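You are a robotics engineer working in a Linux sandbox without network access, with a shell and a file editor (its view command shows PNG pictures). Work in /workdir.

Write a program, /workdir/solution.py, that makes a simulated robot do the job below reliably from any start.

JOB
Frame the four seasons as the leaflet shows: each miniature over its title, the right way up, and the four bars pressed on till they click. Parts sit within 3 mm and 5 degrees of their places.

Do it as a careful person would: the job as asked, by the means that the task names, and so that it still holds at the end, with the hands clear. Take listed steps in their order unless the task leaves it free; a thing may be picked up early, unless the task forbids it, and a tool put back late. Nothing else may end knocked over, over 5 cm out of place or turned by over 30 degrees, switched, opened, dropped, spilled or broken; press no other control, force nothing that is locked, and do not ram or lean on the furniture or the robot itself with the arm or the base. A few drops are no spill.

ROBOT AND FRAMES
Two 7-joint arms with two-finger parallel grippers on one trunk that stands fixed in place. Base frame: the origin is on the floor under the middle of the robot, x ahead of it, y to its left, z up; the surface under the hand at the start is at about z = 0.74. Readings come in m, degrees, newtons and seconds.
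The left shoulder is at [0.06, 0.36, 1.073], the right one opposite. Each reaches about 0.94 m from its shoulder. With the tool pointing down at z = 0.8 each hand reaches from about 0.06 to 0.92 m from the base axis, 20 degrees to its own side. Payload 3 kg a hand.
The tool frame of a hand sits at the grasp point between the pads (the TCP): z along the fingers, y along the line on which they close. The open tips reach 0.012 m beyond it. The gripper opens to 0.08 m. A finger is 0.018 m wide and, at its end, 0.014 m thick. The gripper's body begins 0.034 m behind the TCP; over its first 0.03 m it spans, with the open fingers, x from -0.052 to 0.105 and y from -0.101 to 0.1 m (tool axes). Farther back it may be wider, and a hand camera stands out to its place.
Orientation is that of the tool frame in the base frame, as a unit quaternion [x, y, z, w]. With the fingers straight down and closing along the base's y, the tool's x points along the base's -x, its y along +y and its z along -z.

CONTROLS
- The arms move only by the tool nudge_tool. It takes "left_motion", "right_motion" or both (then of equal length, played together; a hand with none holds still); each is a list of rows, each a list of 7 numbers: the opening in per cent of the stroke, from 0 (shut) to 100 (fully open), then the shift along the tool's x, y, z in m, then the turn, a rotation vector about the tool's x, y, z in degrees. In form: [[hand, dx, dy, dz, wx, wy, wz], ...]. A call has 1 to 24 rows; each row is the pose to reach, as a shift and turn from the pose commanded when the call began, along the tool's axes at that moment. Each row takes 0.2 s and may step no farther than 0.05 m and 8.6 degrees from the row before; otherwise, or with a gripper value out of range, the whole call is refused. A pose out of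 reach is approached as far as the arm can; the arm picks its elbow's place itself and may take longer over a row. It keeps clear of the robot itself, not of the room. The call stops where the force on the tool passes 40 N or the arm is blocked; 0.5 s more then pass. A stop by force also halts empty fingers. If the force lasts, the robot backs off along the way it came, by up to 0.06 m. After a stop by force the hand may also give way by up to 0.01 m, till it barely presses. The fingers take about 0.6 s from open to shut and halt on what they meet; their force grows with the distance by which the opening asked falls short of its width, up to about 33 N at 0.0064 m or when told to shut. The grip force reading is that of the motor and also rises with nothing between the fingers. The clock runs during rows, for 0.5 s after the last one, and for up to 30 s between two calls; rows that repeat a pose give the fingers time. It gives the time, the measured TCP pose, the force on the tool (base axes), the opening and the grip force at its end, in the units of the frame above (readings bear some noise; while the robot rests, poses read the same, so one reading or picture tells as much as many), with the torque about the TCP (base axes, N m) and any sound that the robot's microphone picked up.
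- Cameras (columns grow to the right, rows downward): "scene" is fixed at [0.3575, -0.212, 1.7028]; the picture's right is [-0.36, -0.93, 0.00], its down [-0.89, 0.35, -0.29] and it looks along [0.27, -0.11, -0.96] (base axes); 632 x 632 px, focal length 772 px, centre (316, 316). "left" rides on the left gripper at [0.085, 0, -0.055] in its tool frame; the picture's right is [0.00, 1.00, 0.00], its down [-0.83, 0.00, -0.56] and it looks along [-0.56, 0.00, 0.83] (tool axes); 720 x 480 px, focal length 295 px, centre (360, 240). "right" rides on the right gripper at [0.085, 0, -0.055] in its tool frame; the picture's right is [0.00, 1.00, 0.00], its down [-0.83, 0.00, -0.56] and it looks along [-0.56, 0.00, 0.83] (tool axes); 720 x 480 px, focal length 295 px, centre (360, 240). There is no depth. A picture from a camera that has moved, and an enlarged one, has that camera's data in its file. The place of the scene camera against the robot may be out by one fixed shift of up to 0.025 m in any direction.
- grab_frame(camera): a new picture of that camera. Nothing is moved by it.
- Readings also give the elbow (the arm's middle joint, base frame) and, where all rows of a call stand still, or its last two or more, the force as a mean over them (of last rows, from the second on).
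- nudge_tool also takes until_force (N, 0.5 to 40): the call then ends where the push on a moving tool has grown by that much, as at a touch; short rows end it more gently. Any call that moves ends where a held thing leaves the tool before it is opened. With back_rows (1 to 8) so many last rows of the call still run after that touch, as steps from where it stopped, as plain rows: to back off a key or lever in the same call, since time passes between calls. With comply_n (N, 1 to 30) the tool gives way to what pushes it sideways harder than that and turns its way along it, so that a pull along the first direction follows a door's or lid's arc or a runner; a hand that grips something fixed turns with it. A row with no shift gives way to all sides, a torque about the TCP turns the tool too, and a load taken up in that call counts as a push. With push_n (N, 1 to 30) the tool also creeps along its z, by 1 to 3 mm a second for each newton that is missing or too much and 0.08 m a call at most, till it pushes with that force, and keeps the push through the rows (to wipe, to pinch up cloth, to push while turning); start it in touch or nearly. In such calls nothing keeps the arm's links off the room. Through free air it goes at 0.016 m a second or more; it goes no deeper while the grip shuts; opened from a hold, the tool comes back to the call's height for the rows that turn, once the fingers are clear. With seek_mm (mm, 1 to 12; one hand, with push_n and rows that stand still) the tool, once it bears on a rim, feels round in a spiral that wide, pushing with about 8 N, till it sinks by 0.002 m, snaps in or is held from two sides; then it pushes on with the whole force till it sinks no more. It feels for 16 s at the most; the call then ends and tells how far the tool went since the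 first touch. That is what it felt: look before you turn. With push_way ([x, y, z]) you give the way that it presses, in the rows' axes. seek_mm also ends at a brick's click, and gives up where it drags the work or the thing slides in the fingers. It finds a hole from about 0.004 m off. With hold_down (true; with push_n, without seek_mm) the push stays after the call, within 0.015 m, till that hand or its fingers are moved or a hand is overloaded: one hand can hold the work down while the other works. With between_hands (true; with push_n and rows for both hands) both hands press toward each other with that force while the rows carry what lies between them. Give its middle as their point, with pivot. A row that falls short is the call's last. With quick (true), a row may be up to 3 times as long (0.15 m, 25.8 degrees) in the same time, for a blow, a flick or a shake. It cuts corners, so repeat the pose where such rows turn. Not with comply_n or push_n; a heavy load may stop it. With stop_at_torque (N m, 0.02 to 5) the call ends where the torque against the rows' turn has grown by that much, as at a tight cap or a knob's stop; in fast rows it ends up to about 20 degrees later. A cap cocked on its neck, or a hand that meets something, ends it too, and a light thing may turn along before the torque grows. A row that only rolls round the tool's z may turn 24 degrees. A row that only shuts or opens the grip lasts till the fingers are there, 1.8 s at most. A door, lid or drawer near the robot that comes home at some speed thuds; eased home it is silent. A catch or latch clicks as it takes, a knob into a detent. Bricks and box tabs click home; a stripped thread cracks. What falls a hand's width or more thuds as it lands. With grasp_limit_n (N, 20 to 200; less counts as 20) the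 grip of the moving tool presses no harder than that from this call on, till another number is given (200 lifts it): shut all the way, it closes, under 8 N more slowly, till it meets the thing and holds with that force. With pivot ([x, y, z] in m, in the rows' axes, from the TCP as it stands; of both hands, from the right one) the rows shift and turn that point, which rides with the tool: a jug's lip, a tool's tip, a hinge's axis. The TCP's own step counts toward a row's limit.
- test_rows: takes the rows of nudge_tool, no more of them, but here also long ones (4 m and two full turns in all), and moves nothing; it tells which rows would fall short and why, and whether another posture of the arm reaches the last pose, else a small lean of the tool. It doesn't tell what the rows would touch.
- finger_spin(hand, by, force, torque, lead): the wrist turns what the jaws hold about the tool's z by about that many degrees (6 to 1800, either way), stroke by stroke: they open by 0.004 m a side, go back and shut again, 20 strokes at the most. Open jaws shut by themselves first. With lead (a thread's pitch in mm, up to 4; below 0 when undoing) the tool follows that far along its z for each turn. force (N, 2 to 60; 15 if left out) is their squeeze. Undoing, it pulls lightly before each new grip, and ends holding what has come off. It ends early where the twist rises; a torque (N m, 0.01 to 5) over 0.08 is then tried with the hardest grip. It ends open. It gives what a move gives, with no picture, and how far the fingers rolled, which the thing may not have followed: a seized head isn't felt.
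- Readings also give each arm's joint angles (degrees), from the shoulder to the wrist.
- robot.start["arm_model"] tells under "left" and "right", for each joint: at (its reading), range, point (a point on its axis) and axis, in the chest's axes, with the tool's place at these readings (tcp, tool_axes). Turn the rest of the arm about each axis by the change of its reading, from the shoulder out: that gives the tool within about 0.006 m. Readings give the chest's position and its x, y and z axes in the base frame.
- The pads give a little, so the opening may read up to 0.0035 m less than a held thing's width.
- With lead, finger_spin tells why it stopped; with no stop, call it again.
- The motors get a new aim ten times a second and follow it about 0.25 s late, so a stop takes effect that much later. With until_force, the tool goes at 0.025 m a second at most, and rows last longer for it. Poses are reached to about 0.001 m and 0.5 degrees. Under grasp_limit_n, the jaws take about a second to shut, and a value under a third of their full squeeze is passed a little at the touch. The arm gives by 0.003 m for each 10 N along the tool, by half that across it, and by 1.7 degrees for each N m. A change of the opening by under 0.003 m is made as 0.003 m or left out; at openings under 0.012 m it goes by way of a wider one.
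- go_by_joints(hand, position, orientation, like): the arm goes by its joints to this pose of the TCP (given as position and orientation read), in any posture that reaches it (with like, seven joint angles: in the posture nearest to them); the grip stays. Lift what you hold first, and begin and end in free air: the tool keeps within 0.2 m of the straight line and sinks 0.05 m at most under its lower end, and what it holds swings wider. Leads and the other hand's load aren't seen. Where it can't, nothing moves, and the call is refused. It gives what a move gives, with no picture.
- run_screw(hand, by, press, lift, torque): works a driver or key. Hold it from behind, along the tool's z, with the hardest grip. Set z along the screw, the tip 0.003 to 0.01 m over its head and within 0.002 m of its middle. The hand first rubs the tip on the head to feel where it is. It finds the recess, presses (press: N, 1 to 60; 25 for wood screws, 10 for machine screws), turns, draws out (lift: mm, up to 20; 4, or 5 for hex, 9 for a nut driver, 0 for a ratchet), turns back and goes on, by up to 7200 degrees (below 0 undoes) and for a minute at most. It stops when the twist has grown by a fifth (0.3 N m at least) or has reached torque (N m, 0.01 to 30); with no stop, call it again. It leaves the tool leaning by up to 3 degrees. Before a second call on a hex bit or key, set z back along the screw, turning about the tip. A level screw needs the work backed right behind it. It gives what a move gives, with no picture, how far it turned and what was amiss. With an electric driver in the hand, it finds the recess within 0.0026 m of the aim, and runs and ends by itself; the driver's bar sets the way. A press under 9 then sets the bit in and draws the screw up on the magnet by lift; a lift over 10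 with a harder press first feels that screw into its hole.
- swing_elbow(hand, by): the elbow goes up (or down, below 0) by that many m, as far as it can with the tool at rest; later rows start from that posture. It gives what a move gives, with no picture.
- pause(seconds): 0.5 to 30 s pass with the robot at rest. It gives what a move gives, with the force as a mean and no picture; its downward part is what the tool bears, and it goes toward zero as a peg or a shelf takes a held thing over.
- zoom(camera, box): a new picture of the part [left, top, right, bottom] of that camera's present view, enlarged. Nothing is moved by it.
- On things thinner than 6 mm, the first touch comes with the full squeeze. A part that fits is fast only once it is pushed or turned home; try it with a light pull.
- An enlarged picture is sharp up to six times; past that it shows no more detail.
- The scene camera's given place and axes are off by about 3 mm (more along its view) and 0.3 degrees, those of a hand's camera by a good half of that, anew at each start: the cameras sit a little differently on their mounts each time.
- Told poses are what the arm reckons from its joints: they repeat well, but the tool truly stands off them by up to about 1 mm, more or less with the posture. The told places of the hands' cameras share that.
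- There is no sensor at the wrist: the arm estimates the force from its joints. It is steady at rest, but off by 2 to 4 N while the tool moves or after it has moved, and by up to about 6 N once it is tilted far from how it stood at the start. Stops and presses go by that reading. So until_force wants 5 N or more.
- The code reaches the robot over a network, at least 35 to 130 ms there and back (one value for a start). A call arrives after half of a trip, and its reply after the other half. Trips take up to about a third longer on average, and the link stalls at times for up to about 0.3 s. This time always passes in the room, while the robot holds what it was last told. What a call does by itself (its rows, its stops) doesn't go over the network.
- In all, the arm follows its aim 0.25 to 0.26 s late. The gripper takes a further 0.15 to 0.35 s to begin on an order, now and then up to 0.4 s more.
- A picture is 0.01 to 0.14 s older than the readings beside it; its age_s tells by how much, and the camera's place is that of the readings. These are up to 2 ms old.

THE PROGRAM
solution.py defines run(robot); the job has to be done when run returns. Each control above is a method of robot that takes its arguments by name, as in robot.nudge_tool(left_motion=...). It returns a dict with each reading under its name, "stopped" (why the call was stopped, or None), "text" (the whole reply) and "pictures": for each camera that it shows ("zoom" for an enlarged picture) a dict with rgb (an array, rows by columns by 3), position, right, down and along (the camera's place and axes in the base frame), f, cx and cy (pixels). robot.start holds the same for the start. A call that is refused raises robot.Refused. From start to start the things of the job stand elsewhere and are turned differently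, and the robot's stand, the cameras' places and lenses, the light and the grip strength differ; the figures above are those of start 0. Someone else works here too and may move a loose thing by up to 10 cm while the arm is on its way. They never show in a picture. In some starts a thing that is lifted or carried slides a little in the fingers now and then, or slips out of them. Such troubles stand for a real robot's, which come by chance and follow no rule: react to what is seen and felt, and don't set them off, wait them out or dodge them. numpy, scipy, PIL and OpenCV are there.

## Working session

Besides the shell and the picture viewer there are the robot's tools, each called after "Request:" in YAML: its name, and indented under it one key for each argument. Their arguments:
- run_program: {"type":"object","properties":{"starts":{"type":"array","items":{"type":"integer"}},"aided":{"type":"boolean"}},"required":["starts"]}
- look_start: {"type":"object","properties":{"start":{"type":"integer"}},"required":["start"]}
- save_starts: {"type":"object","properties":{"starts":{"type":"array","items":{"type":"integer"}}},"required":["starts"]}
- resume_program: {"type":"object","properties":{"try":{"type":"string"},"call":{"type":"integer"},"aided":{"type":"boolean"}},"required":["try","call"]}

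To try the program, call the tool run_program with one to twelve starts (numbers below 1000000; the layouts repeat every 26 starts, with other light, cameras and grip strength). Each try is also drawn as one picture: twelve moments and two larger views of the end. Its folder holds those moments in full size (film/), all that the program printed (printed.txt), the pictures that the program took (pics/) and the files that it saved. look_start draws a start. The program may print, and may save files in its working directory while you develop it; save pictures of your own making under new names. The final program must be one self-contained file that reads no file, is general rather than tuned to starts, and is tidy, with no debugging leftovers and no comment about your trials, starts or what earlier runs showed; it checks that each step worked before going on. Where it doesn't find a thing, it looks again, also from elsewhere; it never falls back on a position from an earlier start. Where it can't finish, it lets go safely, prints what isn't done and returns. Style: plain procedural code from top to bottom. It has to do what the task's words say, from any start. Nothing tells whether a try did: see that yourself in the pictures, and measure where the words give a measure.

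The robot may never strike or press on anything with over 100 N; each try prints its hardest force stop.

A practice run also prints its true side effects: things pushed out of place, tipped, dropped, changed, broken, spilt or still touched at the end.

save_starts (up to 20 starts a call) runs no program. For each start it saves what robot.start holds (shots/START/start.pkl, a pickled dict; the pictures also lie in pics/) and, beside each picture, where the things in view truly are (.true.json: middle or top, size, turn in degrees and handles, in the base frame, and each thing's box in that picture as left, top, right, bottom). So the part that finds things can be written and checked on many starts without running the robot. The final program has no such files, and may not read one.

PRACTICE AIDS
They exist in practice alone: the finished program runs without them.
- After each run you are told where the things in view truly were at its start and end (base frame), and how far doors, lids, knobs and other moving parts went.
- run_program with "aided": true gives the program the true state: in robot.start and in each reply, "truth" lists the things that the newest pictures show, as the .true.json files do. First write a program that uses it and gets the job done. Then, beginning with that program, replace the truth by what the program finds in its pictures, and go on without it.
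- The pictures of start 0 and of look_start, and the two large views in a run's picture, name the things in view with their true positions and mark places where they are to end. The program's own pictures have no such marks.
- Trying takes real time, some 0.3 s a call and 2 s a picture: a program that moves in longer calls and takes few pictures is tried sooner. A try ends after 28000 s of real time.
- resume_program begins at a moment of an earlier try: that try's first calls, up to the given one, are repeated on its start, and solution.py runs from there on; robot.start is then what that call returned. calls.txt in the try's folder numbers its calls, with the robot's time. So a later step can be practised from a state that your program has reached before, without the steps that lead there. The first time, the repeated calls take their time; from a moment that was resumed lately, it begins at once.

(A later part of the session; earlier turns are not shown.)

View /workdir/dev/a.png

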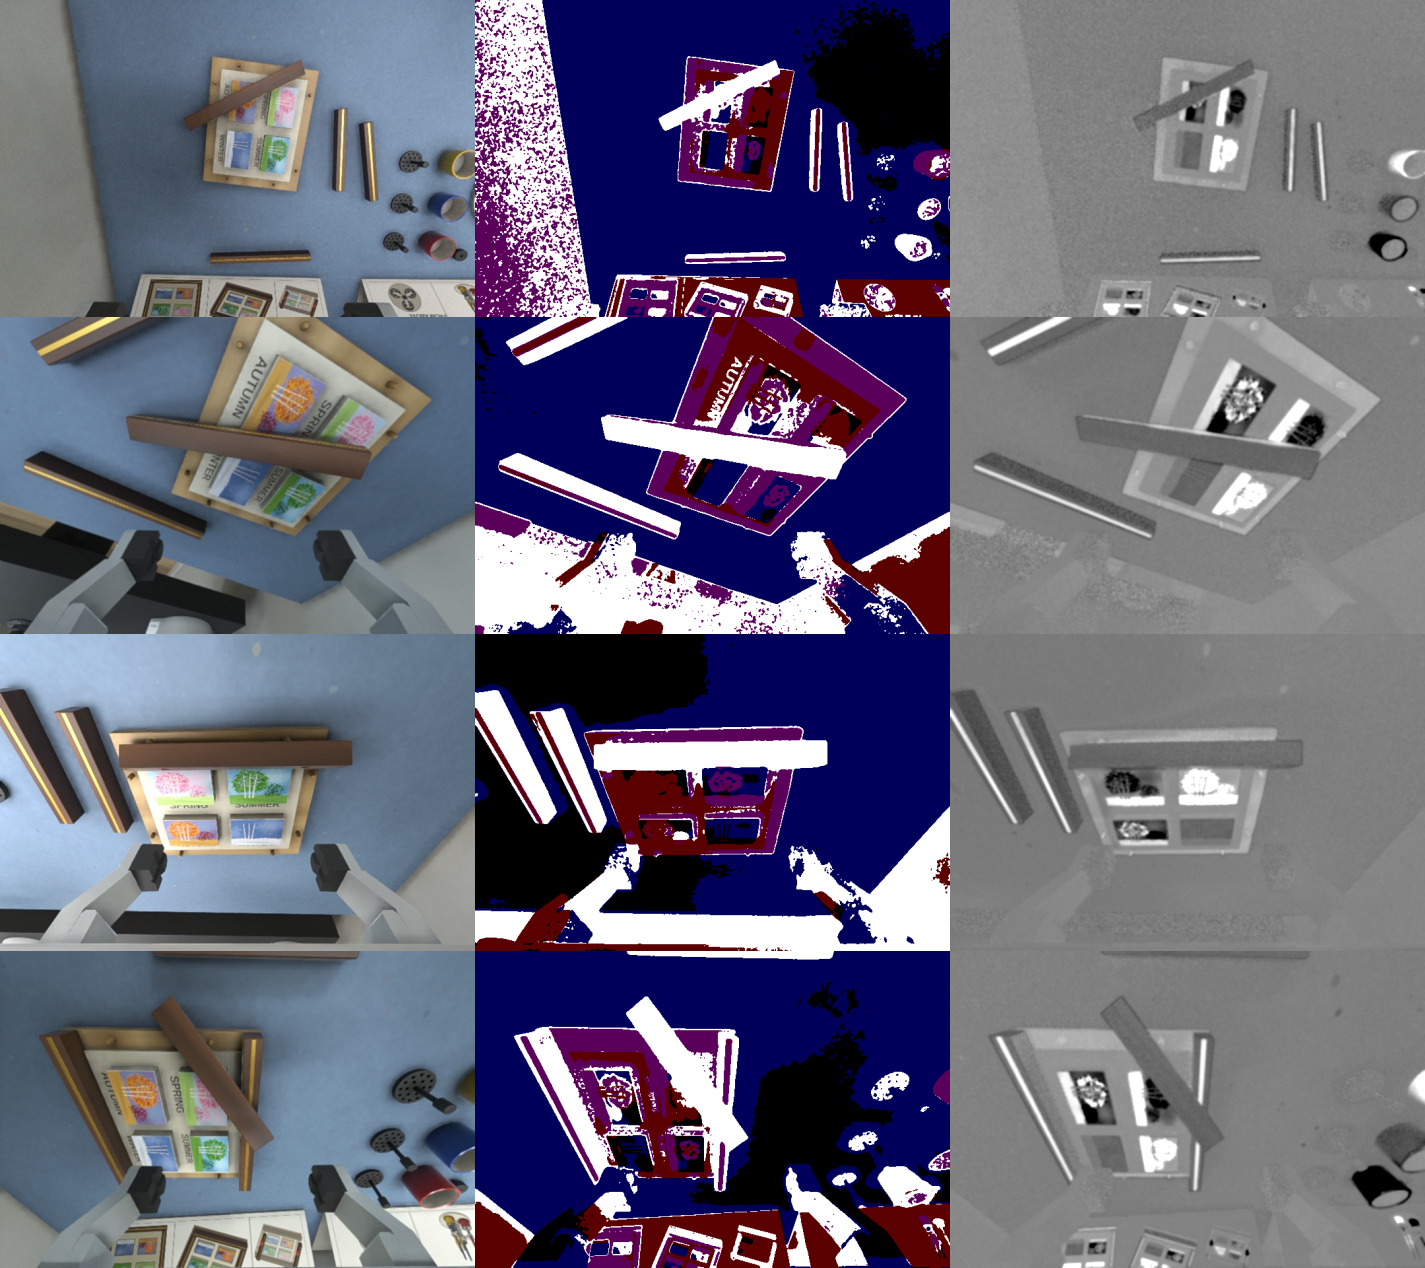

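```bash
cd /workdir; ls dev dev/src; wc -l dev/src/*.py; cat dev/build.sh; cat dev/stress.py
```

```text
dev:
a.png
b.png
base.py
bt.py
build.sh
crop.py
ed.py
geo.pkl
geo.py
hand.py
kin.py
last_debug.py
lay.py
m0.png
m1.png
m2.png
mc.py
mont.py
o2.py
ortho.py
ov.py
resume.sh
show.py
sim.py
src
src_v020
src_v021
src_v026
src_v031
src_v037
src_v040
src_v041
src_v043
stress.py
sum.sh
t1.py
t10.py
t11.py
t12.py
t13.py
t14.py
t15.py
t16.py
t17.py
t18.py
t19.py
t2.py
t20.py
t21.py
t22.py
t23.py
t24.py
t25.py
t26.py
t27.py
t28.py
t29.py
t3.py
t30.py
t4.py
t5.py
t6.py
t7.py
t8.py
t9.py
tex.py
x1.py
x2.py

dev/src:
dbg.py
p1.py
p2.py
p3.py
p4.py
  157 dev/src/dbg.py
  188 dev/src/p1.py
  472 dev/src/p2.py
  577 dev/src/p3.py
  484 dev/src/p4.py
 1878 total
#!/bin/sh
cd /workdir/dev/src
if [ "$1" = final ]; then cat p1.py p2.py p3.py p4.py > ../../solution.py; else cat p1.py p2.py p3.py p4.py dbg.py > ../../solution.py; fi
python -m py_compile ../../solution.py && wc -l ../../solution.py

_f2, _RNG = follow, []
def follow(world, stances, step, *a):
    if a and world.held:
        if not _RNG: _RNG.extend([np.random.default_rng(int(abs(world.mount[0, 3]) * 1e8)), 0])
        if _RNG[1] < 4 and _RNG[0].random() < (0.10 if world.held.kind in SEASONS else 0.45):
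            _RNG[1] += 1; _DROP.append(_RNG[0].uniform(0.2, 1.0))
    return _f2(world, stances, step, *a)
```

```bash
cd /workdir; cat dev/src/p1.py dev/src/p2.py
```

```text
"""Frames the four seasons with the right hand and its camera.

The parts are found in an overview picture and measured close up by fitting their edges.
A part that the upright hand cannot take is first moved to a free spot with a leaning grip.
A bar that has fallen onto its side or its top is rolled upright with the help of the left hand.
Poses are 4 x 4 matrices; a part's origin is the middle of its underside. Units: m, degrees, N.
"""
import contextlib
import functools
import itertools
from types import SimpleNamespace as Record

import cv2
import numpy as np
from scipy.spatial import cKDTree
from scipy.spatial.transform import Rotation

# ---------------------------------------------------------------- the kit

SEASONS = ("summer", "spring", "winter", "autumn")
BARS = ("long bar", "short bar")
SIZE = {season: np.array([0.068, 0.048, 0.016]) for season in SEASONS}
SIZE["long bar"] = np.array([0.224, 0.018, 0.024])
SIZE["short bar"] = np.array([0.157, 0.018, 0.024])
BOARD = np.array([0.224, 0.194, 0.014])
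MAT = np.array([0.1868, 0.1568, 0.019])
WINDOW = np.array([0.0693, 0.0493])
PEGS = [(i * x, j * y) for x, y in ((0.070, 0.088), (0.103, 0.048)) for i in (-1, 1) for j in (-1, 1)]
PEG_TOP = 0.024
CHAMFER, BEVEL = 0.002, 0.0003
STRIPE_WIDTH, STRIPE_INSET = 0.004, 0.001
LEAFLET_LEAN, LEAFLET_LIP = 30.0, 0.005

# A bar on its side (fallen) or on its top (upturned) counts as a kind of its own until it is rolled upright.
UPRIGHT = {f"{state} {bar}": bar for state in ("fallen", "upturned") for bar in BARS}
SIZE.update({kind: SIZE[bar][[0, 2, 1]] if "fallen" in kind else SIZE[bar] for kind, bar in UPRIGHT.items()})

# Kind and place on the board (x, y, turn), in the order of the leaflet's steps.
SEATS = (("summer", 0.043, 0.039, 0), ("spring", -0.043, 0.039, 0),
         ("winter", 0.043, -0.033, 0), ("autumn", -0.043, -0.033, 0),
         ("long bar", 0, 0.088, 0), ("long bar", 0, -0.088, 0),
         ("short bar", -0.103, 0, 90), ("short bar", 0.103, 0, 90))

# A short bar has little play between the long ones: one end dips in first and is slid up to its
# neighbour, then the other follows. Steps of height, slide toward that end, and dip.
END_FIRST = ((0.030, -0.0015, 3), (0.024, -0.0015, 3), (0.024, 0.0014, 3), (0.020, 0.0008, 0))

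# Colours of sky, ground, crown and bush; then those of the other surfaces.
PAINT = {"spring": ((132, 125, 132), (103, 120, 63), (145, 100, 110), (125, 94, 103)),
         "summer": ((100, 130, 142), (62, 90, 33), (64, 100, 55), (45, 76, 62)),
         "autumn": ((92, 95, 120), (131, 96, 43), (140, 84, 38), (85, 42, 54)),
         "winter": ((74, 92, 122), (150, 150, 150), (72, 89, 118), (70, 86, 114))}
TRUNK_RGB, TABLE_RGB, WOOD_RGB = (160, 155, 140), (58, 68, 78), (125, 98, 62)
MAT_RGB, TITLE_RGB = (155, 148, 130), (110, 105, 92)

# ---------------------------------------------------------------- the robot

SHOULDER = np.array([0.06, -0.36, 1.073])
UPPER_ARM, FOREARM, FOREARM_KINK = 0.3266, 0.3928, 12.1
REACH = (0.27, 0.708)
LEAST_BEND, EASY_BEND = -15, 10
ELBOW_SIZE = (0.111, 0.055)
YAW_RANGE = (-95, 195)
LENS = np.array([[0, -0.82679, -0.56251, 0.085], [1, 0, 0, 0], [0, -0.56251, 0.82679, -0.055], [0, 0, 0, 1]])
CLEAR_SIGHT = np.array([-0.375, 0, 0.927])
STROKE = 0.08
TIP = 0.012
APPROACH = 0.04
DOWN = np.diag([-1.0, 1.0, -1.0, 1.0])
HAND_BOXES = (((-0.022, -0.102, -0.110), (0.022, 0.102, -0.040)),   # body
              ((-0.022, -0.096, -0.040), (0.022, 0.096, -0.034)),   # its rounded front
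              ((-0.055, -0.020, -0.085), (0.030, 0.020, -0.043)),   # box at its back
              ((0.078, -0.016, -0.084), (0.112, 0.016, -0.048)),    # camera
              ((-0.048, -0.048, -0.290), (0.048, 0.048, -0.110)))   # wrist

# ---------------------------------------------------------------- the work place

TABLE_HEIGHT = 0.74
AREA = (0.24, 1.02, -0.70, 0.20)
CLUTTER_HEIGHT = 0.056
LEFT_REST = (0.40, 0.35, 1.08, 0, 0, 0)
HANDOVER = (0.48, -0.18, 0.91, 90)
OVERVIEWS = ((0.62, -0.24, 1.24, 0, 15, 0), (0.66, -0.30, 1.20, 0, 8, 0),
             (0.62, -0.12, 1.22, 20, 12, 0), (0.52, -0.20, 1.24, 0, 15, 0))
OVERVIEW_BOX = (105, 0, 615, 340)
TURNING_SPOTS = ((0.54, -0.22), (0.64, -0.26))
CALIBRATION_VIEWS = ((-75, 15), (0, 15), (0, -15), (80, 20), (100, -10), (175, 20))


class Trouble(Exception):
    """A step did not go as planned; the table has to be looked at anew."""


# ---------------------------------------------------------------- poses and boxes

def shift(x=0.0, y=0.0, z=0.0):
    pose = np.eye(4)
    pose[:3, 3] = x, y, z
    return pose


def twist(vector):
    """The pose with the given shift (first three) and rotation vector in degrees (last three)."""
    pose = shift(*vector[:3])
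    pose[:3, :3] = Rotation.from_rotvec(vector[3:], degrees=True).as_matrix()
    return pose


def untwist(pose):
    return np.r_[pose[:3, 3], Rotation.from_matrix(pose[:3, :3]).as_rotvec(degrees=True)]


def turn(x=0.0, y=0.0, z=0.0):
    return twist([0, 0, 0, x, y, z])


def lying(x, y, z, yaw):
    return twist([x, y, z, 0, 0, yaw])


def between(first, second):
    """The second pose as seen from the first."""
    return np.linalg.inv(first) @ second


def placed(pose, points):
    return np.asarray(points) @ pose[:3, :3].T + pose[:3, 3]


def local(pose, points):
    return (np.asarray(points) - pose[:3, 3]) @ pose[:3, :3]


def yaw_of(pose):
    return np.degrees(np.arctan2(pose[1, 0], pose[0, 0]))


def unit(vector):
    return vector / np.linalg.norm(vector)


def angle_between(first, second):
    return np.degrees(np.arccos(np.clip(unit(first) @ unit(second), -1, 1)))


def wrapped(angle, low=-180.0):
    return (angle - low) % 360 + low


def block(pose, size):
    """The box (pose, low corner, high corner) of a thing that stands on its origin."""
    return pose, np.array(size) * (-0.5, -0.5, 0), np.array(size) * (0.5, 0.5, 1)


def corners(box):
    return placed(box[0], list(itertools.product(*zip(box[1], box[2]))))


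def hand_boxes(pose, opening):
    """Pads, fingers and the rest of the hand as boxes."""
    boxes = []
    for side in (-1, 1):
        for half, near, far, back, front in ((0.009, 0, 0.014, -0.005, TIP),
                                             (0.011, 0.006, 0.021, -0.015, -0.005),
                                             (0.012, 0.010, 0.027, -0.034, -0.015)):
            low, high = sorted(side * (opening / 2 + np.array([near, far])))
            boxes.append(((-half, low, back), (half, high, front)))
    return [(pose, np.array(low), np.array(high)) for low, high in boxes + list(HAND_BOXES)]


def hidden(eye, points, boxes, margin=0.0):
    """Tells for each point whether one of the boxes lies between it and the eye."""
    blocked = np.zeros(len(points), bool)
    for pose, low, high in boxes:
        start = local(pose, eye)
        ray = local(pose, points) - start + 1e-9
        one, other = (low - margin - start) / ray, (high + margin - start) / ray
        enter, leave = np.minimum(one, other).max(1), np.maximum(one, other).min(1)
        blocked |= (enter < leave) & (enter > 0) & (enter < 1)
    return blocked


def gap_to(box, points):
    """How far the points lie outside the box (below 0: inside)."""
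    inside = local(box[0], points)
    return np.maximum(box[1] - inside, inside - box[2]).max(-1)


# ---------------------------------------------------------------- pictures

def make_view(picture, screen):
    """A picture with its camera's told pose, its colour gradients and the boxes that screen it."""
    told = shift(*picture["position"])
    axes = np.column_stack([picture[name] for name in ("right", "down", "along")])
    told[:3, :3] = Rotation.from_matrix(axes).as_matrix()
    rgb = np.asarray(picture["rgb"], np.float32)
    smooth = cv2.GaussianBlur(rgb, (0, 0), 0.7)
    slopes = [cv2.Sobel(smooth, cv2.CV_32F, dx, 1 - dx, scale=1 / 8) for dx in (1, 0)]
    return Record(rgb=rgb, slopes=slopes, told=told, f=picture["f"], screen=screen,
                  centre=np.array([picture["cx"], picture["cy"]]))


def project(view, camera, points):
    seen = local(camera, points)
    return view.centre + view.f * seen[..., :2] / np.maximum(seen[..., 2:], 1e-4)


def in_picture(view, pixels, margin=0.0):
    size = np.array(view.rgb.shape[1::-1])
    return ((pixels > margin) & (pixels < size - margin)).all(-1)


def sample(image, pixels):
    pixels = np.clip(pixels - 0.5, -10, 10000).astype(np.float32)
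    return cv2.remap(image, pixels, None, cv2.INTER_CUBIC, borderMode=cv2.BORDER_REPLICATE)


def tones(rgb):
    """Brightness, warmth and greenness as logarithms: exposure and colour cast only add to them."""
    red, green, blue = np.moveaxis(np.log(np.maximum(np.asarray(rgb, np.float32), 0) + 8), -1, 0)
    return np.stack([(red + green + blue) / 3, red - blue, 1.5 * green - 0.75 * (red + blue)], -1)


def plan_view(view, camera, area, height, cell):
    """The picture laid out on a level plane: columns along x, rows along y."""
    xs, ys = np.arange(area[0], area[1], cell), np.arange(area[2], area[3], cell)
    points = np.stack([*np.meshgrid(xs, ys), np.full((len(ys), len(xs)), height)], -1)
    pixels = project(view, camera, points)
    seen = in_picture(view, pixels)
    seen[seen] = ~hidden(camera[:3, 3], points[seen], view.screen, 0.002)
    blur = 0.4 * cell * view.f / max(camera[2, 3] - height, 0.05)
    rgb = sample(cv2.GaussianBlur(view.rgb, (0, 0), blur), pixels)
    if seen.any():
        rgb[~seen] = np.median(rgb[seen], axis=0)
    return Record(rgb=rgb, tones=tones(rgb), seen=seen, points=points, cell=cell)


# ---------------------------------------------------------------- finding things roughly

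def canvas(size, rim, cell):
    """Coordinates, four to a cell, over a rectangle and a rim round it."""
    counts = np.round((np.array(size[:2]) + 2 * rim) / cell).astype(int) * 4
    return np.meshgrid(*[(np.arange(n) - (n - 1) / 2) * cell / 4 for n in counts])


def shrunk(rgb):
    small = cv2.resize(rgb, None, fx=0.25, fy=0.25, interpolation=cv2.INTER_AREA)
    return tones(cv2.GaussianBlur(small, (0, 0), 0.6))


def miniature_pattern(season, cell):
    """The painting: birches left, a bush right, ground below; with some table round it."""
    x, y = canvas(SIZE[season], 0.005, cell)
    sky, ground, crown, bush = PAINT[season]
    rgb = np.full((*x.shape, 3), sky, np.float32)
    rgb[y < -0.011] = ground
    rgb[np.hypot((x - 0.019) / 0.011, (y + 0.005) / 0.008) < 1] = bush
    rgb[np.hypot((x + 0.0105) / 0.020, (y - 0.0065) / 0.0155) < 1] = crown
    for trunk in (-0.016, -0.0105, -0.005):
        rgb[(abs(x - trunk) < 0.0006) & (abs(y - 0.001) < 0.015)] = TRUNK_RGB
    rgb[(abs(x) > SIZE[season][0] / 2) | (abs(y) > SIZE[season][1] / 2)] = TABLE_RGB
    return shrunk(rgb)


def board_pattern(cell, filled):
    """The board with its mat and titles, and with the parts of the filled seats."""
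    x, y = canvas(BOARD, 0.006, cell)
    rgb = np.full((*x.shape, 3), TABLE_RGB, np.float32)
    rgb[(abs(x) < BOARD[0] / 2) & (abs(y) < BOARD[1] / 2)] = WOOD_RGB
    rgb[(abs(x) < MAT[0] / 2) & (abs(y) < MAT[1] / 2)] = MAT_RGB
    for seat, (kind, left, up, yaw) in enumerate(SEATS):
        half = SIZE[kind][1::-1] / 2 if yaw else SIZE[kind][:2] / 2
        inside = (abs(x - left) < half[0]) & (abs(y - up) < half[1])
        if kind in SEASONS:
            rgb[inside] = np.mean(PAINT[kind], axis=0) if seat in filled else WOOD_RGB
            rgb[(abs(x - left) < 0.026) & (abs(y - up + 0.0325) < 0.0045)] = TITLE_RGB
        elif seat in filled:
            rgb[inside] = np.array(WOOD_RGB) * 0.55
    return shrunk(rgb)


def strip_pattern(kind, cell):
    x, y = canvas(SIZE[kind], 0.02, cell)
    return np.float32((abs(x) < SIZE[kind][0] / 2) & (abs(y) < SIZE[kind][1] / 2))[2::4, 2::4]


def best_matches(plan, patterns, step, allowed):
    """For each pattern: the score, middle and turn of its best match where the middle is allowed."""
    rows, columns = plan.seen.shape
    side = int(np.hypot(rows, columns))
    best = {name: (-1.0, plan.points[0, 0], 0.0) for name in patterns}
    for yaw in np.arange(0, 180, step):
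        warp = cv2.getRotationMatrix2D(((columns - 1) / 2, (rows - 1) / 2), yaw, 1)
        warp[:, 2] += (side - columns) / 2, (side - rows) / 2
        image = cv2.warpAffine(plan.tones, warp, (side, side), borderMode=cv2.BORDER_REPLICATE)
        mask = cv2.warpAffine(allowed.astype(np.uint8), warp, (side, side), flags=cv2.INTER_NEAREST)
        for (name, pattern), flip in itertools.product(patterns.items(), (0, 180)):
            height, width = pattern.shape[:2]
            left, top, wide, high = cv2.boundingRect(mask)
            left, top = max(left - width // 2, 0), max(top - height // 2, 0)
            part = image[top:top + high + height - 1, left:left + wide + width - 1]
            if part.shape[0] < height or part.shape[1] < width:
                continue
            scores = cv2.matchTemplate(part, np.rot90(pattern, flip // 90).copy(), cv2.TM_CCOEFF_NORMED)
            scores *= mask[top + height // 2:, left + width // 2:][:len(scores), :scores.shape[1]]
            _, score, _, (column, row) = cv2.minMaxLoc(scores)
            if score > best[name][0]:
                middle = (left + column + (width - 1) / 2, top + row + (height - 1) / 2, 1)
                offset = cv2.invertAffineTransform(warp) @ middle * plan.cell
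                best[name] = score, plan.points[0, 0] + (*offset, 0), yaw + flip
    return best


def find_stripes(plan, allowed):
    """Thin, straight lines on a dark ground, gold or glaring white, as (middle, turn, length)."""
    light = cv2.GaussianBlur(np.log(plan.rgb[..., :2].mean(-1).clip(0) + 8), (0, 0), 0.7)
    disc = cv2.getStructuringElement(cv2.MORPH_ELLIPSE, (int(0.013 / plan.cell) | 1,) * 2)
    ridge = cv2.morphologyEx(light, cv2.MORPH_TOPHAT, disc)
    warmth = cv2.GaussianBlur(plan.tones[..., 1], (0, 0), 1) - np.median(plan.tones[..., 1])
    gold = (ridge > 0.25) & ((warmth > 0.15) | (light > np.median(light) + 0.3)) & allowed
    stripes = []
    lines = cv2.HoughLinesP(gold.astype(np.uint8), 1, np.pi / 360, int(0.06 / plan.cell),
                            minLineLength=0.10 / plan.cell, maxLineGap=0.003 / plan.cell)
    points, weights = plan.points[gold], ridge[gold]
    for line in [] if lines is None else lines[:, 0]:
        ends = plan.points[line[1], line[0]], plan.points[line[3], line[2]]
        middle, along = np.mean(ends, axis=0), (ends[1] - ends[0]) / np.linalg.norm(ends[1] - ends[0])
        for _ in range(3):
            near = np.flatnonzero(abs(np.cross(points - middle, along)[:, 2]) < 0.0025)
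            near = near[np.argsort((points[near] - middle) @ along)]
            steps = (points[near] - middle) @ along
            runs = np.r_[0, np.cumsum(np.diff(steps) > 0.0045)]
            near = near[runs == runs[abs(steps).argmin()]]
            middle = np.average(points[near], axis=0, weights=weights[near])
            along = np.linalg.svd(points[near] - middle, full_matrices=False)[2][0]
< truncated lines 336-375 >
...PED_MINIATURE = (0.02, 0.02, 0.02, 15, 15, 10)
PROPPED_BAR = (0.01, 0.005, 0.002, 0.3, 1.5, 3)
TRIANGULATED = (0.005, 0.0005, 0.0005, 0.3, 0.3, 0.3)
LEANING_BAR = (0.0001, 0.0005, 0.0005, 8, 0.3, 0.3)
HELD_SQUARE = (0.005, 0.002, 0.004, 0.5, 4, 0.5)
IN_SEAT = (0.0006, 0.0006, 0.00001, 0.01, 0.01, 0.5)

# The sizes of detail, in mm, by which a painting is first found and then located exactly.
COARSE, FINE = (0.7, 5), (0.5, 1.5)


def rectangle(pose, size, when, change, spacing=0.005, inward=False):
    """Edge marks round a rectangle, one a row: point, way along, way out, when seen, colour change."""
    marks = []
    for axis, side in itertools.product((0, 1), (-1, 1)):
        along, out = np.eye(3)[axis], np.eye(3)[1 - axis] * side
        count = max(int(size[axis] / spacing), 4 if size[axis] > 0.01 else 1)
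        for step in ((np.arange(count) + 0.5) / count - 0.5) * (size[axis] - 0.003):
            point = along * step + out * size[1 - axis] / 2
            marks.append([*placed(pose, point), *pose[:3, :3] @ along,
                          *pose[:3, :3] @ (-out if inward else out), *when, *change])
    return np.array(marks)


def top_marks(pose, kind, spacing=0.005):
    """The rim of a miniature's painting, or the sides of a bar's stripe."""
    size, top = SIZE[kind], pose @ shift(z=SIZE[kind][2])
    if kind in SEASONS:
        return np.vstack([rectangle(top, size - 2 * BEVEL, SIDE_HIDDEN, ANY_CHANGE, spacing),
                          rectangle(top @ shift(z=-BEVEL), size, SIDE_SEEN, ANY_CHANGE, spacing)])
    return rectangle(top, (size[0], STRIPE_WIDTH), ALWAYS, LESS_GOLD, spacing)[:-2]


def part_marks(kind):
    size = SIZE[kind]
    if kind in SEASONS:
        sides = rectangle(shift(z=CHAMFER), size, SIDE_SHOWN, ANY_CHANGE)
        return np.vstack([top_marks(shift(), kind, 0.003), sides])
    if kind in UPRIGHT:
        return rectangle(shift(z=size[2]), size - 0.0003, ALWAYS, ANY_CHANGE, 0.004)
    sides = rectangle(shift(z=size[2]), size - 0.0005, SIDE_HIDDEN, LESS_BROWN)
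    return np.vstack([top_marks(shift(), kind), sides[sides[:, 3] != 0]])


def bevel_marks(kind):
    """A miniature's outline as it shows from close by, where its pale bevel stands out from the table."""
    size = SIZE[kind]
    return np.vstack([rectangle(shift(z=size[2] - BEVEL), size, BEVEL_SHOWN, LESS_GOLD, 0.002),
                      rectangle(shift(z=size[2]), size - 2 * BEVEL, BEVEL_HIDDEN, ANY_CHANGE, 0.002)])


def moved_marks(pose, marks):
    return np.hstack([placed(pose, marks[:, :3]), marks[:, 3:6] @ pose[:3, :3].T,
                      marks[:, 6:9] @ pose[:3, :3].T, marks[:, 9:]])


def seat_on_board(seat):
    _, x, y, yaw = SEATS[seat]
    return lying(x, y, BOARD[2], yaw)


def board_marks(filled):
    """The edges of the board, and those of the parts that lie in its seats at the given poses."""
    marks = [rectangle(shift(z=MAT[2]), MAT, ALWAYS, LESS_BLUE),
             rectangle(shift(z=BOARD[2] - 0.0002), BOARD, SIDE_HIDDEN, LESS_WARM),
             rectangle(shift(z=BOARD[2] - 0.0002), BOARD - 0.0007, SIDE_GLIMPSED, LESS_GOLD)]
    for seat, (kind, x, y, _) in enumerate(SEATS):
        if seat in filled:
            marks.append(top_marks(filled[seat], kind))
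        elif kind in SEASONS:
            marks.append(rectangle(shift(x, y, MAT[2]), WINDOW, SIDE_HIDDEN, LESS_BLUE, inward=True))
    return np.vstack(marks)


def find_edges(view, marks, pose, boxes, reach):
    """Searches across each visible mark for its edge; gives marks, edge pixels, normals, strengths."""
    camera = view.camera
    eye, points = camera[:3, 3], placed(pose, marks[:, :3])
    along, out = marks[:, 3:6] @ pose[:3, :3].T, marks[:, 6:9] @ pose[:3, :3].T
    facing = ((eye - points) * out).sum(1) / np.linalg.norm(eye - points, axis=1)
    due = (facing > marks[:, 9]) & (facing < marks[:, 10]) & in_picture(view, project(view, camera, points), 4)
    due &= ~hidden(eye, points, view.screen, 0.0015) & ~hidden(eye, points, boxes, 0.001)
    marks, points, along, out = marks[due], points[due], along[due], out[due]
    if not len(marks):
        return marks, np.zeros((0, 2)), np.zeros((0, 2)), np.zeros(0)
    pixels = project(view, camera, points)
    tangent = project(view, camera, points + 0.001 * along) - pixels
    normal = tangent[:, ::-1] * (1, -1) / np.linalg.norm(tangent, axis=1, keepdims=True)
    normal *= np.sign(((project(view, camera, points + 0.001 * out) - pixels) * normal).sum(1))[:, None]
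    radius = np.maximum(reach * view.f / np.linalg.norm(eye - points, axis=1), 2.0)
    steps = np.linspace(-1, 1, 49)
    probes = pixels[:, None] + (radius[:, None] * steps)[..., None] * normal[:, None]
    change = np.mean([sample(view.slopes[axis], probes + k * tangent[:, None]) * normal[:, axis, None, None]
                      for k in (-1.2, -0.6, 0, 0.6, 1.2) for axis in (0, 1)], axis=0) * 2
    strength = np.where(marks[:, 11:].any(1)[:, None], (change * marks[:, None, 11:]).sum(-1),
                        np.linalg.norm(change, axis=-1))
    peaks = (strength[:, 1:-1] >= strength[:, :-2]) & (strength[:, 1:-1] > strength[:, 2:])
    best = (np.where(peaks, strength[:, 1:-1], 0) * (1 - 0.6 * steps[1:-1] ** 2)).argmax(1)
    rows = np.arange(len(marks))
    before, at, after = (strength[rows, best + k] for k in range(3))
    offset = np.clip(0.5 * (after - before) / np.maximum(2 * at - before - after, 1e-6), -0.5, 0.5)
    found = pixels + (radius * (steps[best + 1] + offset * (steps[1] - steps[0])))[:, None] * normal
    return marks, found, normal, np.where(peaks[rows, best], at, 0)


def misses(view, camera, pose, edges):
    """By how many pixels each mark misses its edge."""
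    marks, found, normal, _ = edges
    return ((project(view, camera, placed(pose, marks[:, :3])) - found) * normal).sum(1)


def adjust(errors, values, spread, trust, tolerance):
    """Robust least squares; the values are expected to be near 0, within their spread."""
    for _ in range(5):
        now = errors(values)
        slopes = 25 * np.column_stack([errors(values + step) - errors(values - step) for step in np.diag(spread / 50)])
        weighted = slopes.T * trust / (1 + (now / tolerance) ** 2) ** 2
        values = values - spread * np.linalg.solve(weighted @ slopes + np.eye(len(values)),
                                                   weighted @ now + values / spread)
    return values


def trust_in(edges):
    return np.clip(edges[3] / 4 - 0.25, 0, 1)


def settle(view, marks, guess, spread, boxes, reach):
    """Moves the guessed pose onto the edges; gives the pose and the share of marks that agree."""
    values, spread = np.zeros(6), np.array(spread, float)
    pixel = np.linalg.norm(view.camera[:3, 3] - guess[:3, 3]) / view.f
    for radius in [reach, reach] + [r for r in (0.004, 0.002, 0.001) if r < reach] + [0.0007]:
        edges = find_edges(view, marks, guess @ twist(values), boxes, radius)
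        if len(edges[0]) < 15:
            return guess, 0.0
        values = adjust(lambda v: misses(view, view.camera, guess @ twist(v), edges), values, spread,
                        trust_in(edges), max(radius / pixel, 1.2))
    pose = guess @ twist(values)
    edges = find_edges(view, marks, pose, boxes, 0.0015)
    if len(edges[0]) < 15:
        return guess, 0.0
    agree = (abs(misses(view, view.camera, pose, edges)) < max(0.0004 / pixel, 0.8)) & (edges[3] > 2)
    lengthwise = abs(edges[0][:, 3:6] @ marks[0, 3:6]) > 0.7
    return pose, np.mean([agree[group].mean() for group in (lengthwise, ~lengthwise) if group.sum() > 3])


def fit(view, marks, guess, spread, boxes, reach):
    """The best pose from searches of growing width round the guess, with its quality."""
    results = []
    for width in (0.001, 0.002, 0.004, 0.008, 0.016):
        if width <= reach and all(quality < 0.93 for _, quality in results):
            results.append(settle(view, marks, guess, spread, boxes, width))
    return max(results, key=lambda result: result[1])


def stripe_slide(view, kind, pose, boxes):
    """How far the bar lies along itself from the pose, by its stripe's ends; None if none is seen.

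    The stripe stands out by its yellow in the shade, and by its brightness where it glares.
    """
    length, _, height = SIZE[kind]
    steps, across = np.arange(-150, 151) * 0.0001, np.arange(-12, 13) * 0.0005
    slides, weights = [], []
    for side in (-1, 1):
        x, y = np.meshgrid(side * (length / 2 - STRIPE_INSET + steps), across)
        points = placed(pose, np.stack([x, y, np.full_like(x, height)], -1))
        pixels = project(view, view.camera, points)
        colour = tones(sample(view.rgb, pixels))
        light, warmth, greenness = (colour[abs(across) < 0.0013].mean(0) - colour[abs(across) > 0.0033].mean(0)).T
        stripe = np.maximum(0.75 * warmth + greenness / 3, light).clip(0)
        drop = np.convolve(stripe, np.repeat([-1, 1], 30) / 30, "valid")
        end = drop.argmax() + 30
        seen = in_picture(view, pixels[12, end], 3)
        seen &= not hidden(view.camera[:3, 3], points[12, [end]], view.screen + boxes, 0.002).any()
        if seen and drop.max() > 0.3 * max(stripe[:end].mean(), 0.3) and 0 < drop.argmax() < len(drop) - 1:
            slides.append(side * steps[end])
            weights.append(np.sum((pixels[12, end + 5] - pixels[12, end - 5]) ** 2))
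    return np.average(slides, weights=weights) if slides else None


def top_lines(view, kind, pose, offsets):
    """The brightness along lines on the top of a bar at this pose, and whether they are all in the picture."""
    length, _, height = SIZE[kind]
    x, y = np.meshgrid(np.linspace(-0.45, 0.45, 100) * length, offsets)
    pixels = project(view, view.camera, placed(pose, np.stack([x, y, np.full_like(x, height)], -1)))
    return tones(sample(view.rgb, pixels))[..., 0], in_picture(view, pixels).all()


def lacks_stripe(view, kind, pose):
    (left, middle, right), seen = top_lines(view, kind, pose, (-0.0055, 0, 0.0055))
    return seen and np.quantile(middle - np.maximum(left, right), 0.6) < 0.15


def shows_holes(view, kind, pose):
    """Tells whether each half of the bar's top has a dark spot, as the holes for the pegs are."""
    lines, _ = top_lines(view, kind, pose, (-0.004, -0.002, 0, 0.002, 0.004))
    return all((np.median(half, axis=1) - half.min(1)).max() > 0.6 for half in np.hsplit(lines, 2))


def fit_bar(view, kind, frame, offset, spread, boxes, reach, needs_end=True):
    """Finds a bar near frame @ offset by its sides and its stripe; gives the moved frame and the quality."""
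    marks = moved_marks(offset, part_marks(kind))
    if kind in UPRIGHT:
        return fit(view, marks, frame, spread, boxes, reach)
    for width in (reach, 0.001):
        frame, quality = fit(view, marks, frame, spread, boxes, width)
        slide = stripe_slide(view, kind, frame @ offset, boxes)
        if slide is None:
            return frame, 0.0 if needs_end else quality
        frame = frame @ offset @ shift(slide) @ np.linalg.inv(offset)
    return frame, quality


def fit_lean(first, second, kind, pose):
    """Rolls a bar about the middle line of its top until its outline fits both views; gives pose and quality."""
    drop = shift(z=-SIZE[kind][2])
    sides = np.vstack([rectangle(shift(), SIZE[kind] - 0.0005, SIDE_HIDDEN, LESS_BROWN),
                       rectangle(drop, SIZE[kind] - 0.0005, SIDE_SHOWN, LESS_BROWN)])
    marks = np.vstack([sides[sides[:, 3] != 0]] + ([] if kind in UPRIGHT else [top_marks(drop, kind)]))
    results = []
    for roll in (-45, -20, 20, 45):
        top, quality = fit(second, marks, pose @ np.linalg.inv(drop) @ turn(x=roll), LEANING_BAR, [], 0.002)
        results.append((top @ drop, min(quality, fit(first, marks, top, TRIANGULATED, [], 0.001)[1])))
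    return max(results, key=lambda result: result[1])


def face_picture(view, rgb, pose, rim=0.0):
    """The painting of a miniature at this pose as seen straight on, a millimetre to a cell."""
    size = SIZE[SEASONS[0]]
    x, y = (grid[1::4, 1::4] + 0.001 / 8 for grid in canvas(size, rim - 0.001, 0.001))
    points = placed(pose, np.stack([x, y, np.full_like(x, size[2])], -1))
    return tones(sample(rgb, project(view, view.camera, points)))


def softened(view, pose):
    """The picture, blurred to about a millimetre at the pose."""
    return cv2.GaussianBlur(view.rgb, (0, 0), 0.0005 * view.f / np.linalg.norm((view.camera - pose)[:3, 3]))


def detail(face, band=COARSE):
    """The pattern of a face without its shading, scaled to unit contrast."""
    pattern = cv2.GaussianBlur(face, (0, 0), band[0]) - cv2.GaussianBlur(face, (0, 0), band[1])
    return pattern / (pattern.std() + 1e-6)


def best_slide(view, rgb, wanted, pose, rim):
    """The shift along its face, up to the rim, at which the pose best shows the wanted detail; with its score."""
    around = detail(face_picture(view, rgb, pose, rim))
    _, score, _, place = cv2.minMaxLoc(cv2.matchTemplate(around, wanted, cv2.TM_CCOEFF_NORMED))
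    return score, shift(*(np.array(place) * 0.001 - rim))


def fit_face(view, face, frame, offset, spread, starts=((0,) * 6,)):
    """Finds a known painting near frame @ offset; gives the moved frame and the likeness."""
    rgb, wanted = softened(view, frame @ offset), {band: detail(face, band) for band in (COARSE, FINE)}
    candidates = []
    for start in starts:
        score, slide = best_slide(view, rgb, wanted[COARSE], frame @ twist(start) @ offset, 0.016)
        candidates.append((score, untwist(twist(start) @ offset @ slide @ np.linalg.inv(offset))))

    def errors(band, values):
        return (detail(face_picture(view, rgb, frame @ twist(values) @ offset), band) - wanted[band]).ravel()

    def refined(band, values):
        for _ in range(2):
            values = adjust(functools.partial(errors, band), values, np.array(spread), 0.1, 3.0)
        return values

    def likeness(values):
        return 1 - np.mean(errors(COARSE, values) ** 2) / 2

    candidates = sorted(candidates, key=lambda candidate: -candidate[0])[:3]
    values = refined(FINE, max((refined(COARSE, values) for _, values in candidates), key=likeness))
    return frame @ twist(values), likeness(values)


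def seek_face(view, face, point):
    """Finds a known painting within 0.03 m of the point, however it is turned or tilted."""
    rgb, wanted, candidates = softened(view, shift(*point)), detail(face), []
    leans = [shift()] + [turn(22 * np.cos(way), 22 * np.sin(way)) for way in np.radians(range(0, 360, 45))]
    for yaw, lean in itertools.product(range(0, 360, 12), leans):
        pose = lying(*point, yaw) @ lean
        score, slide = best_slide(view, rgb, wanted, pose, 0.03)
        candidates.append((score, pose @ slide))
    return max((fit_face(view, face, pose, np.eye(4), PROPPED_MINIATURE)
                for _, pose in sorted(candidates, key=lambda candidate: -candidate[0])[:4]),
               key=lambda result: result[1])
```

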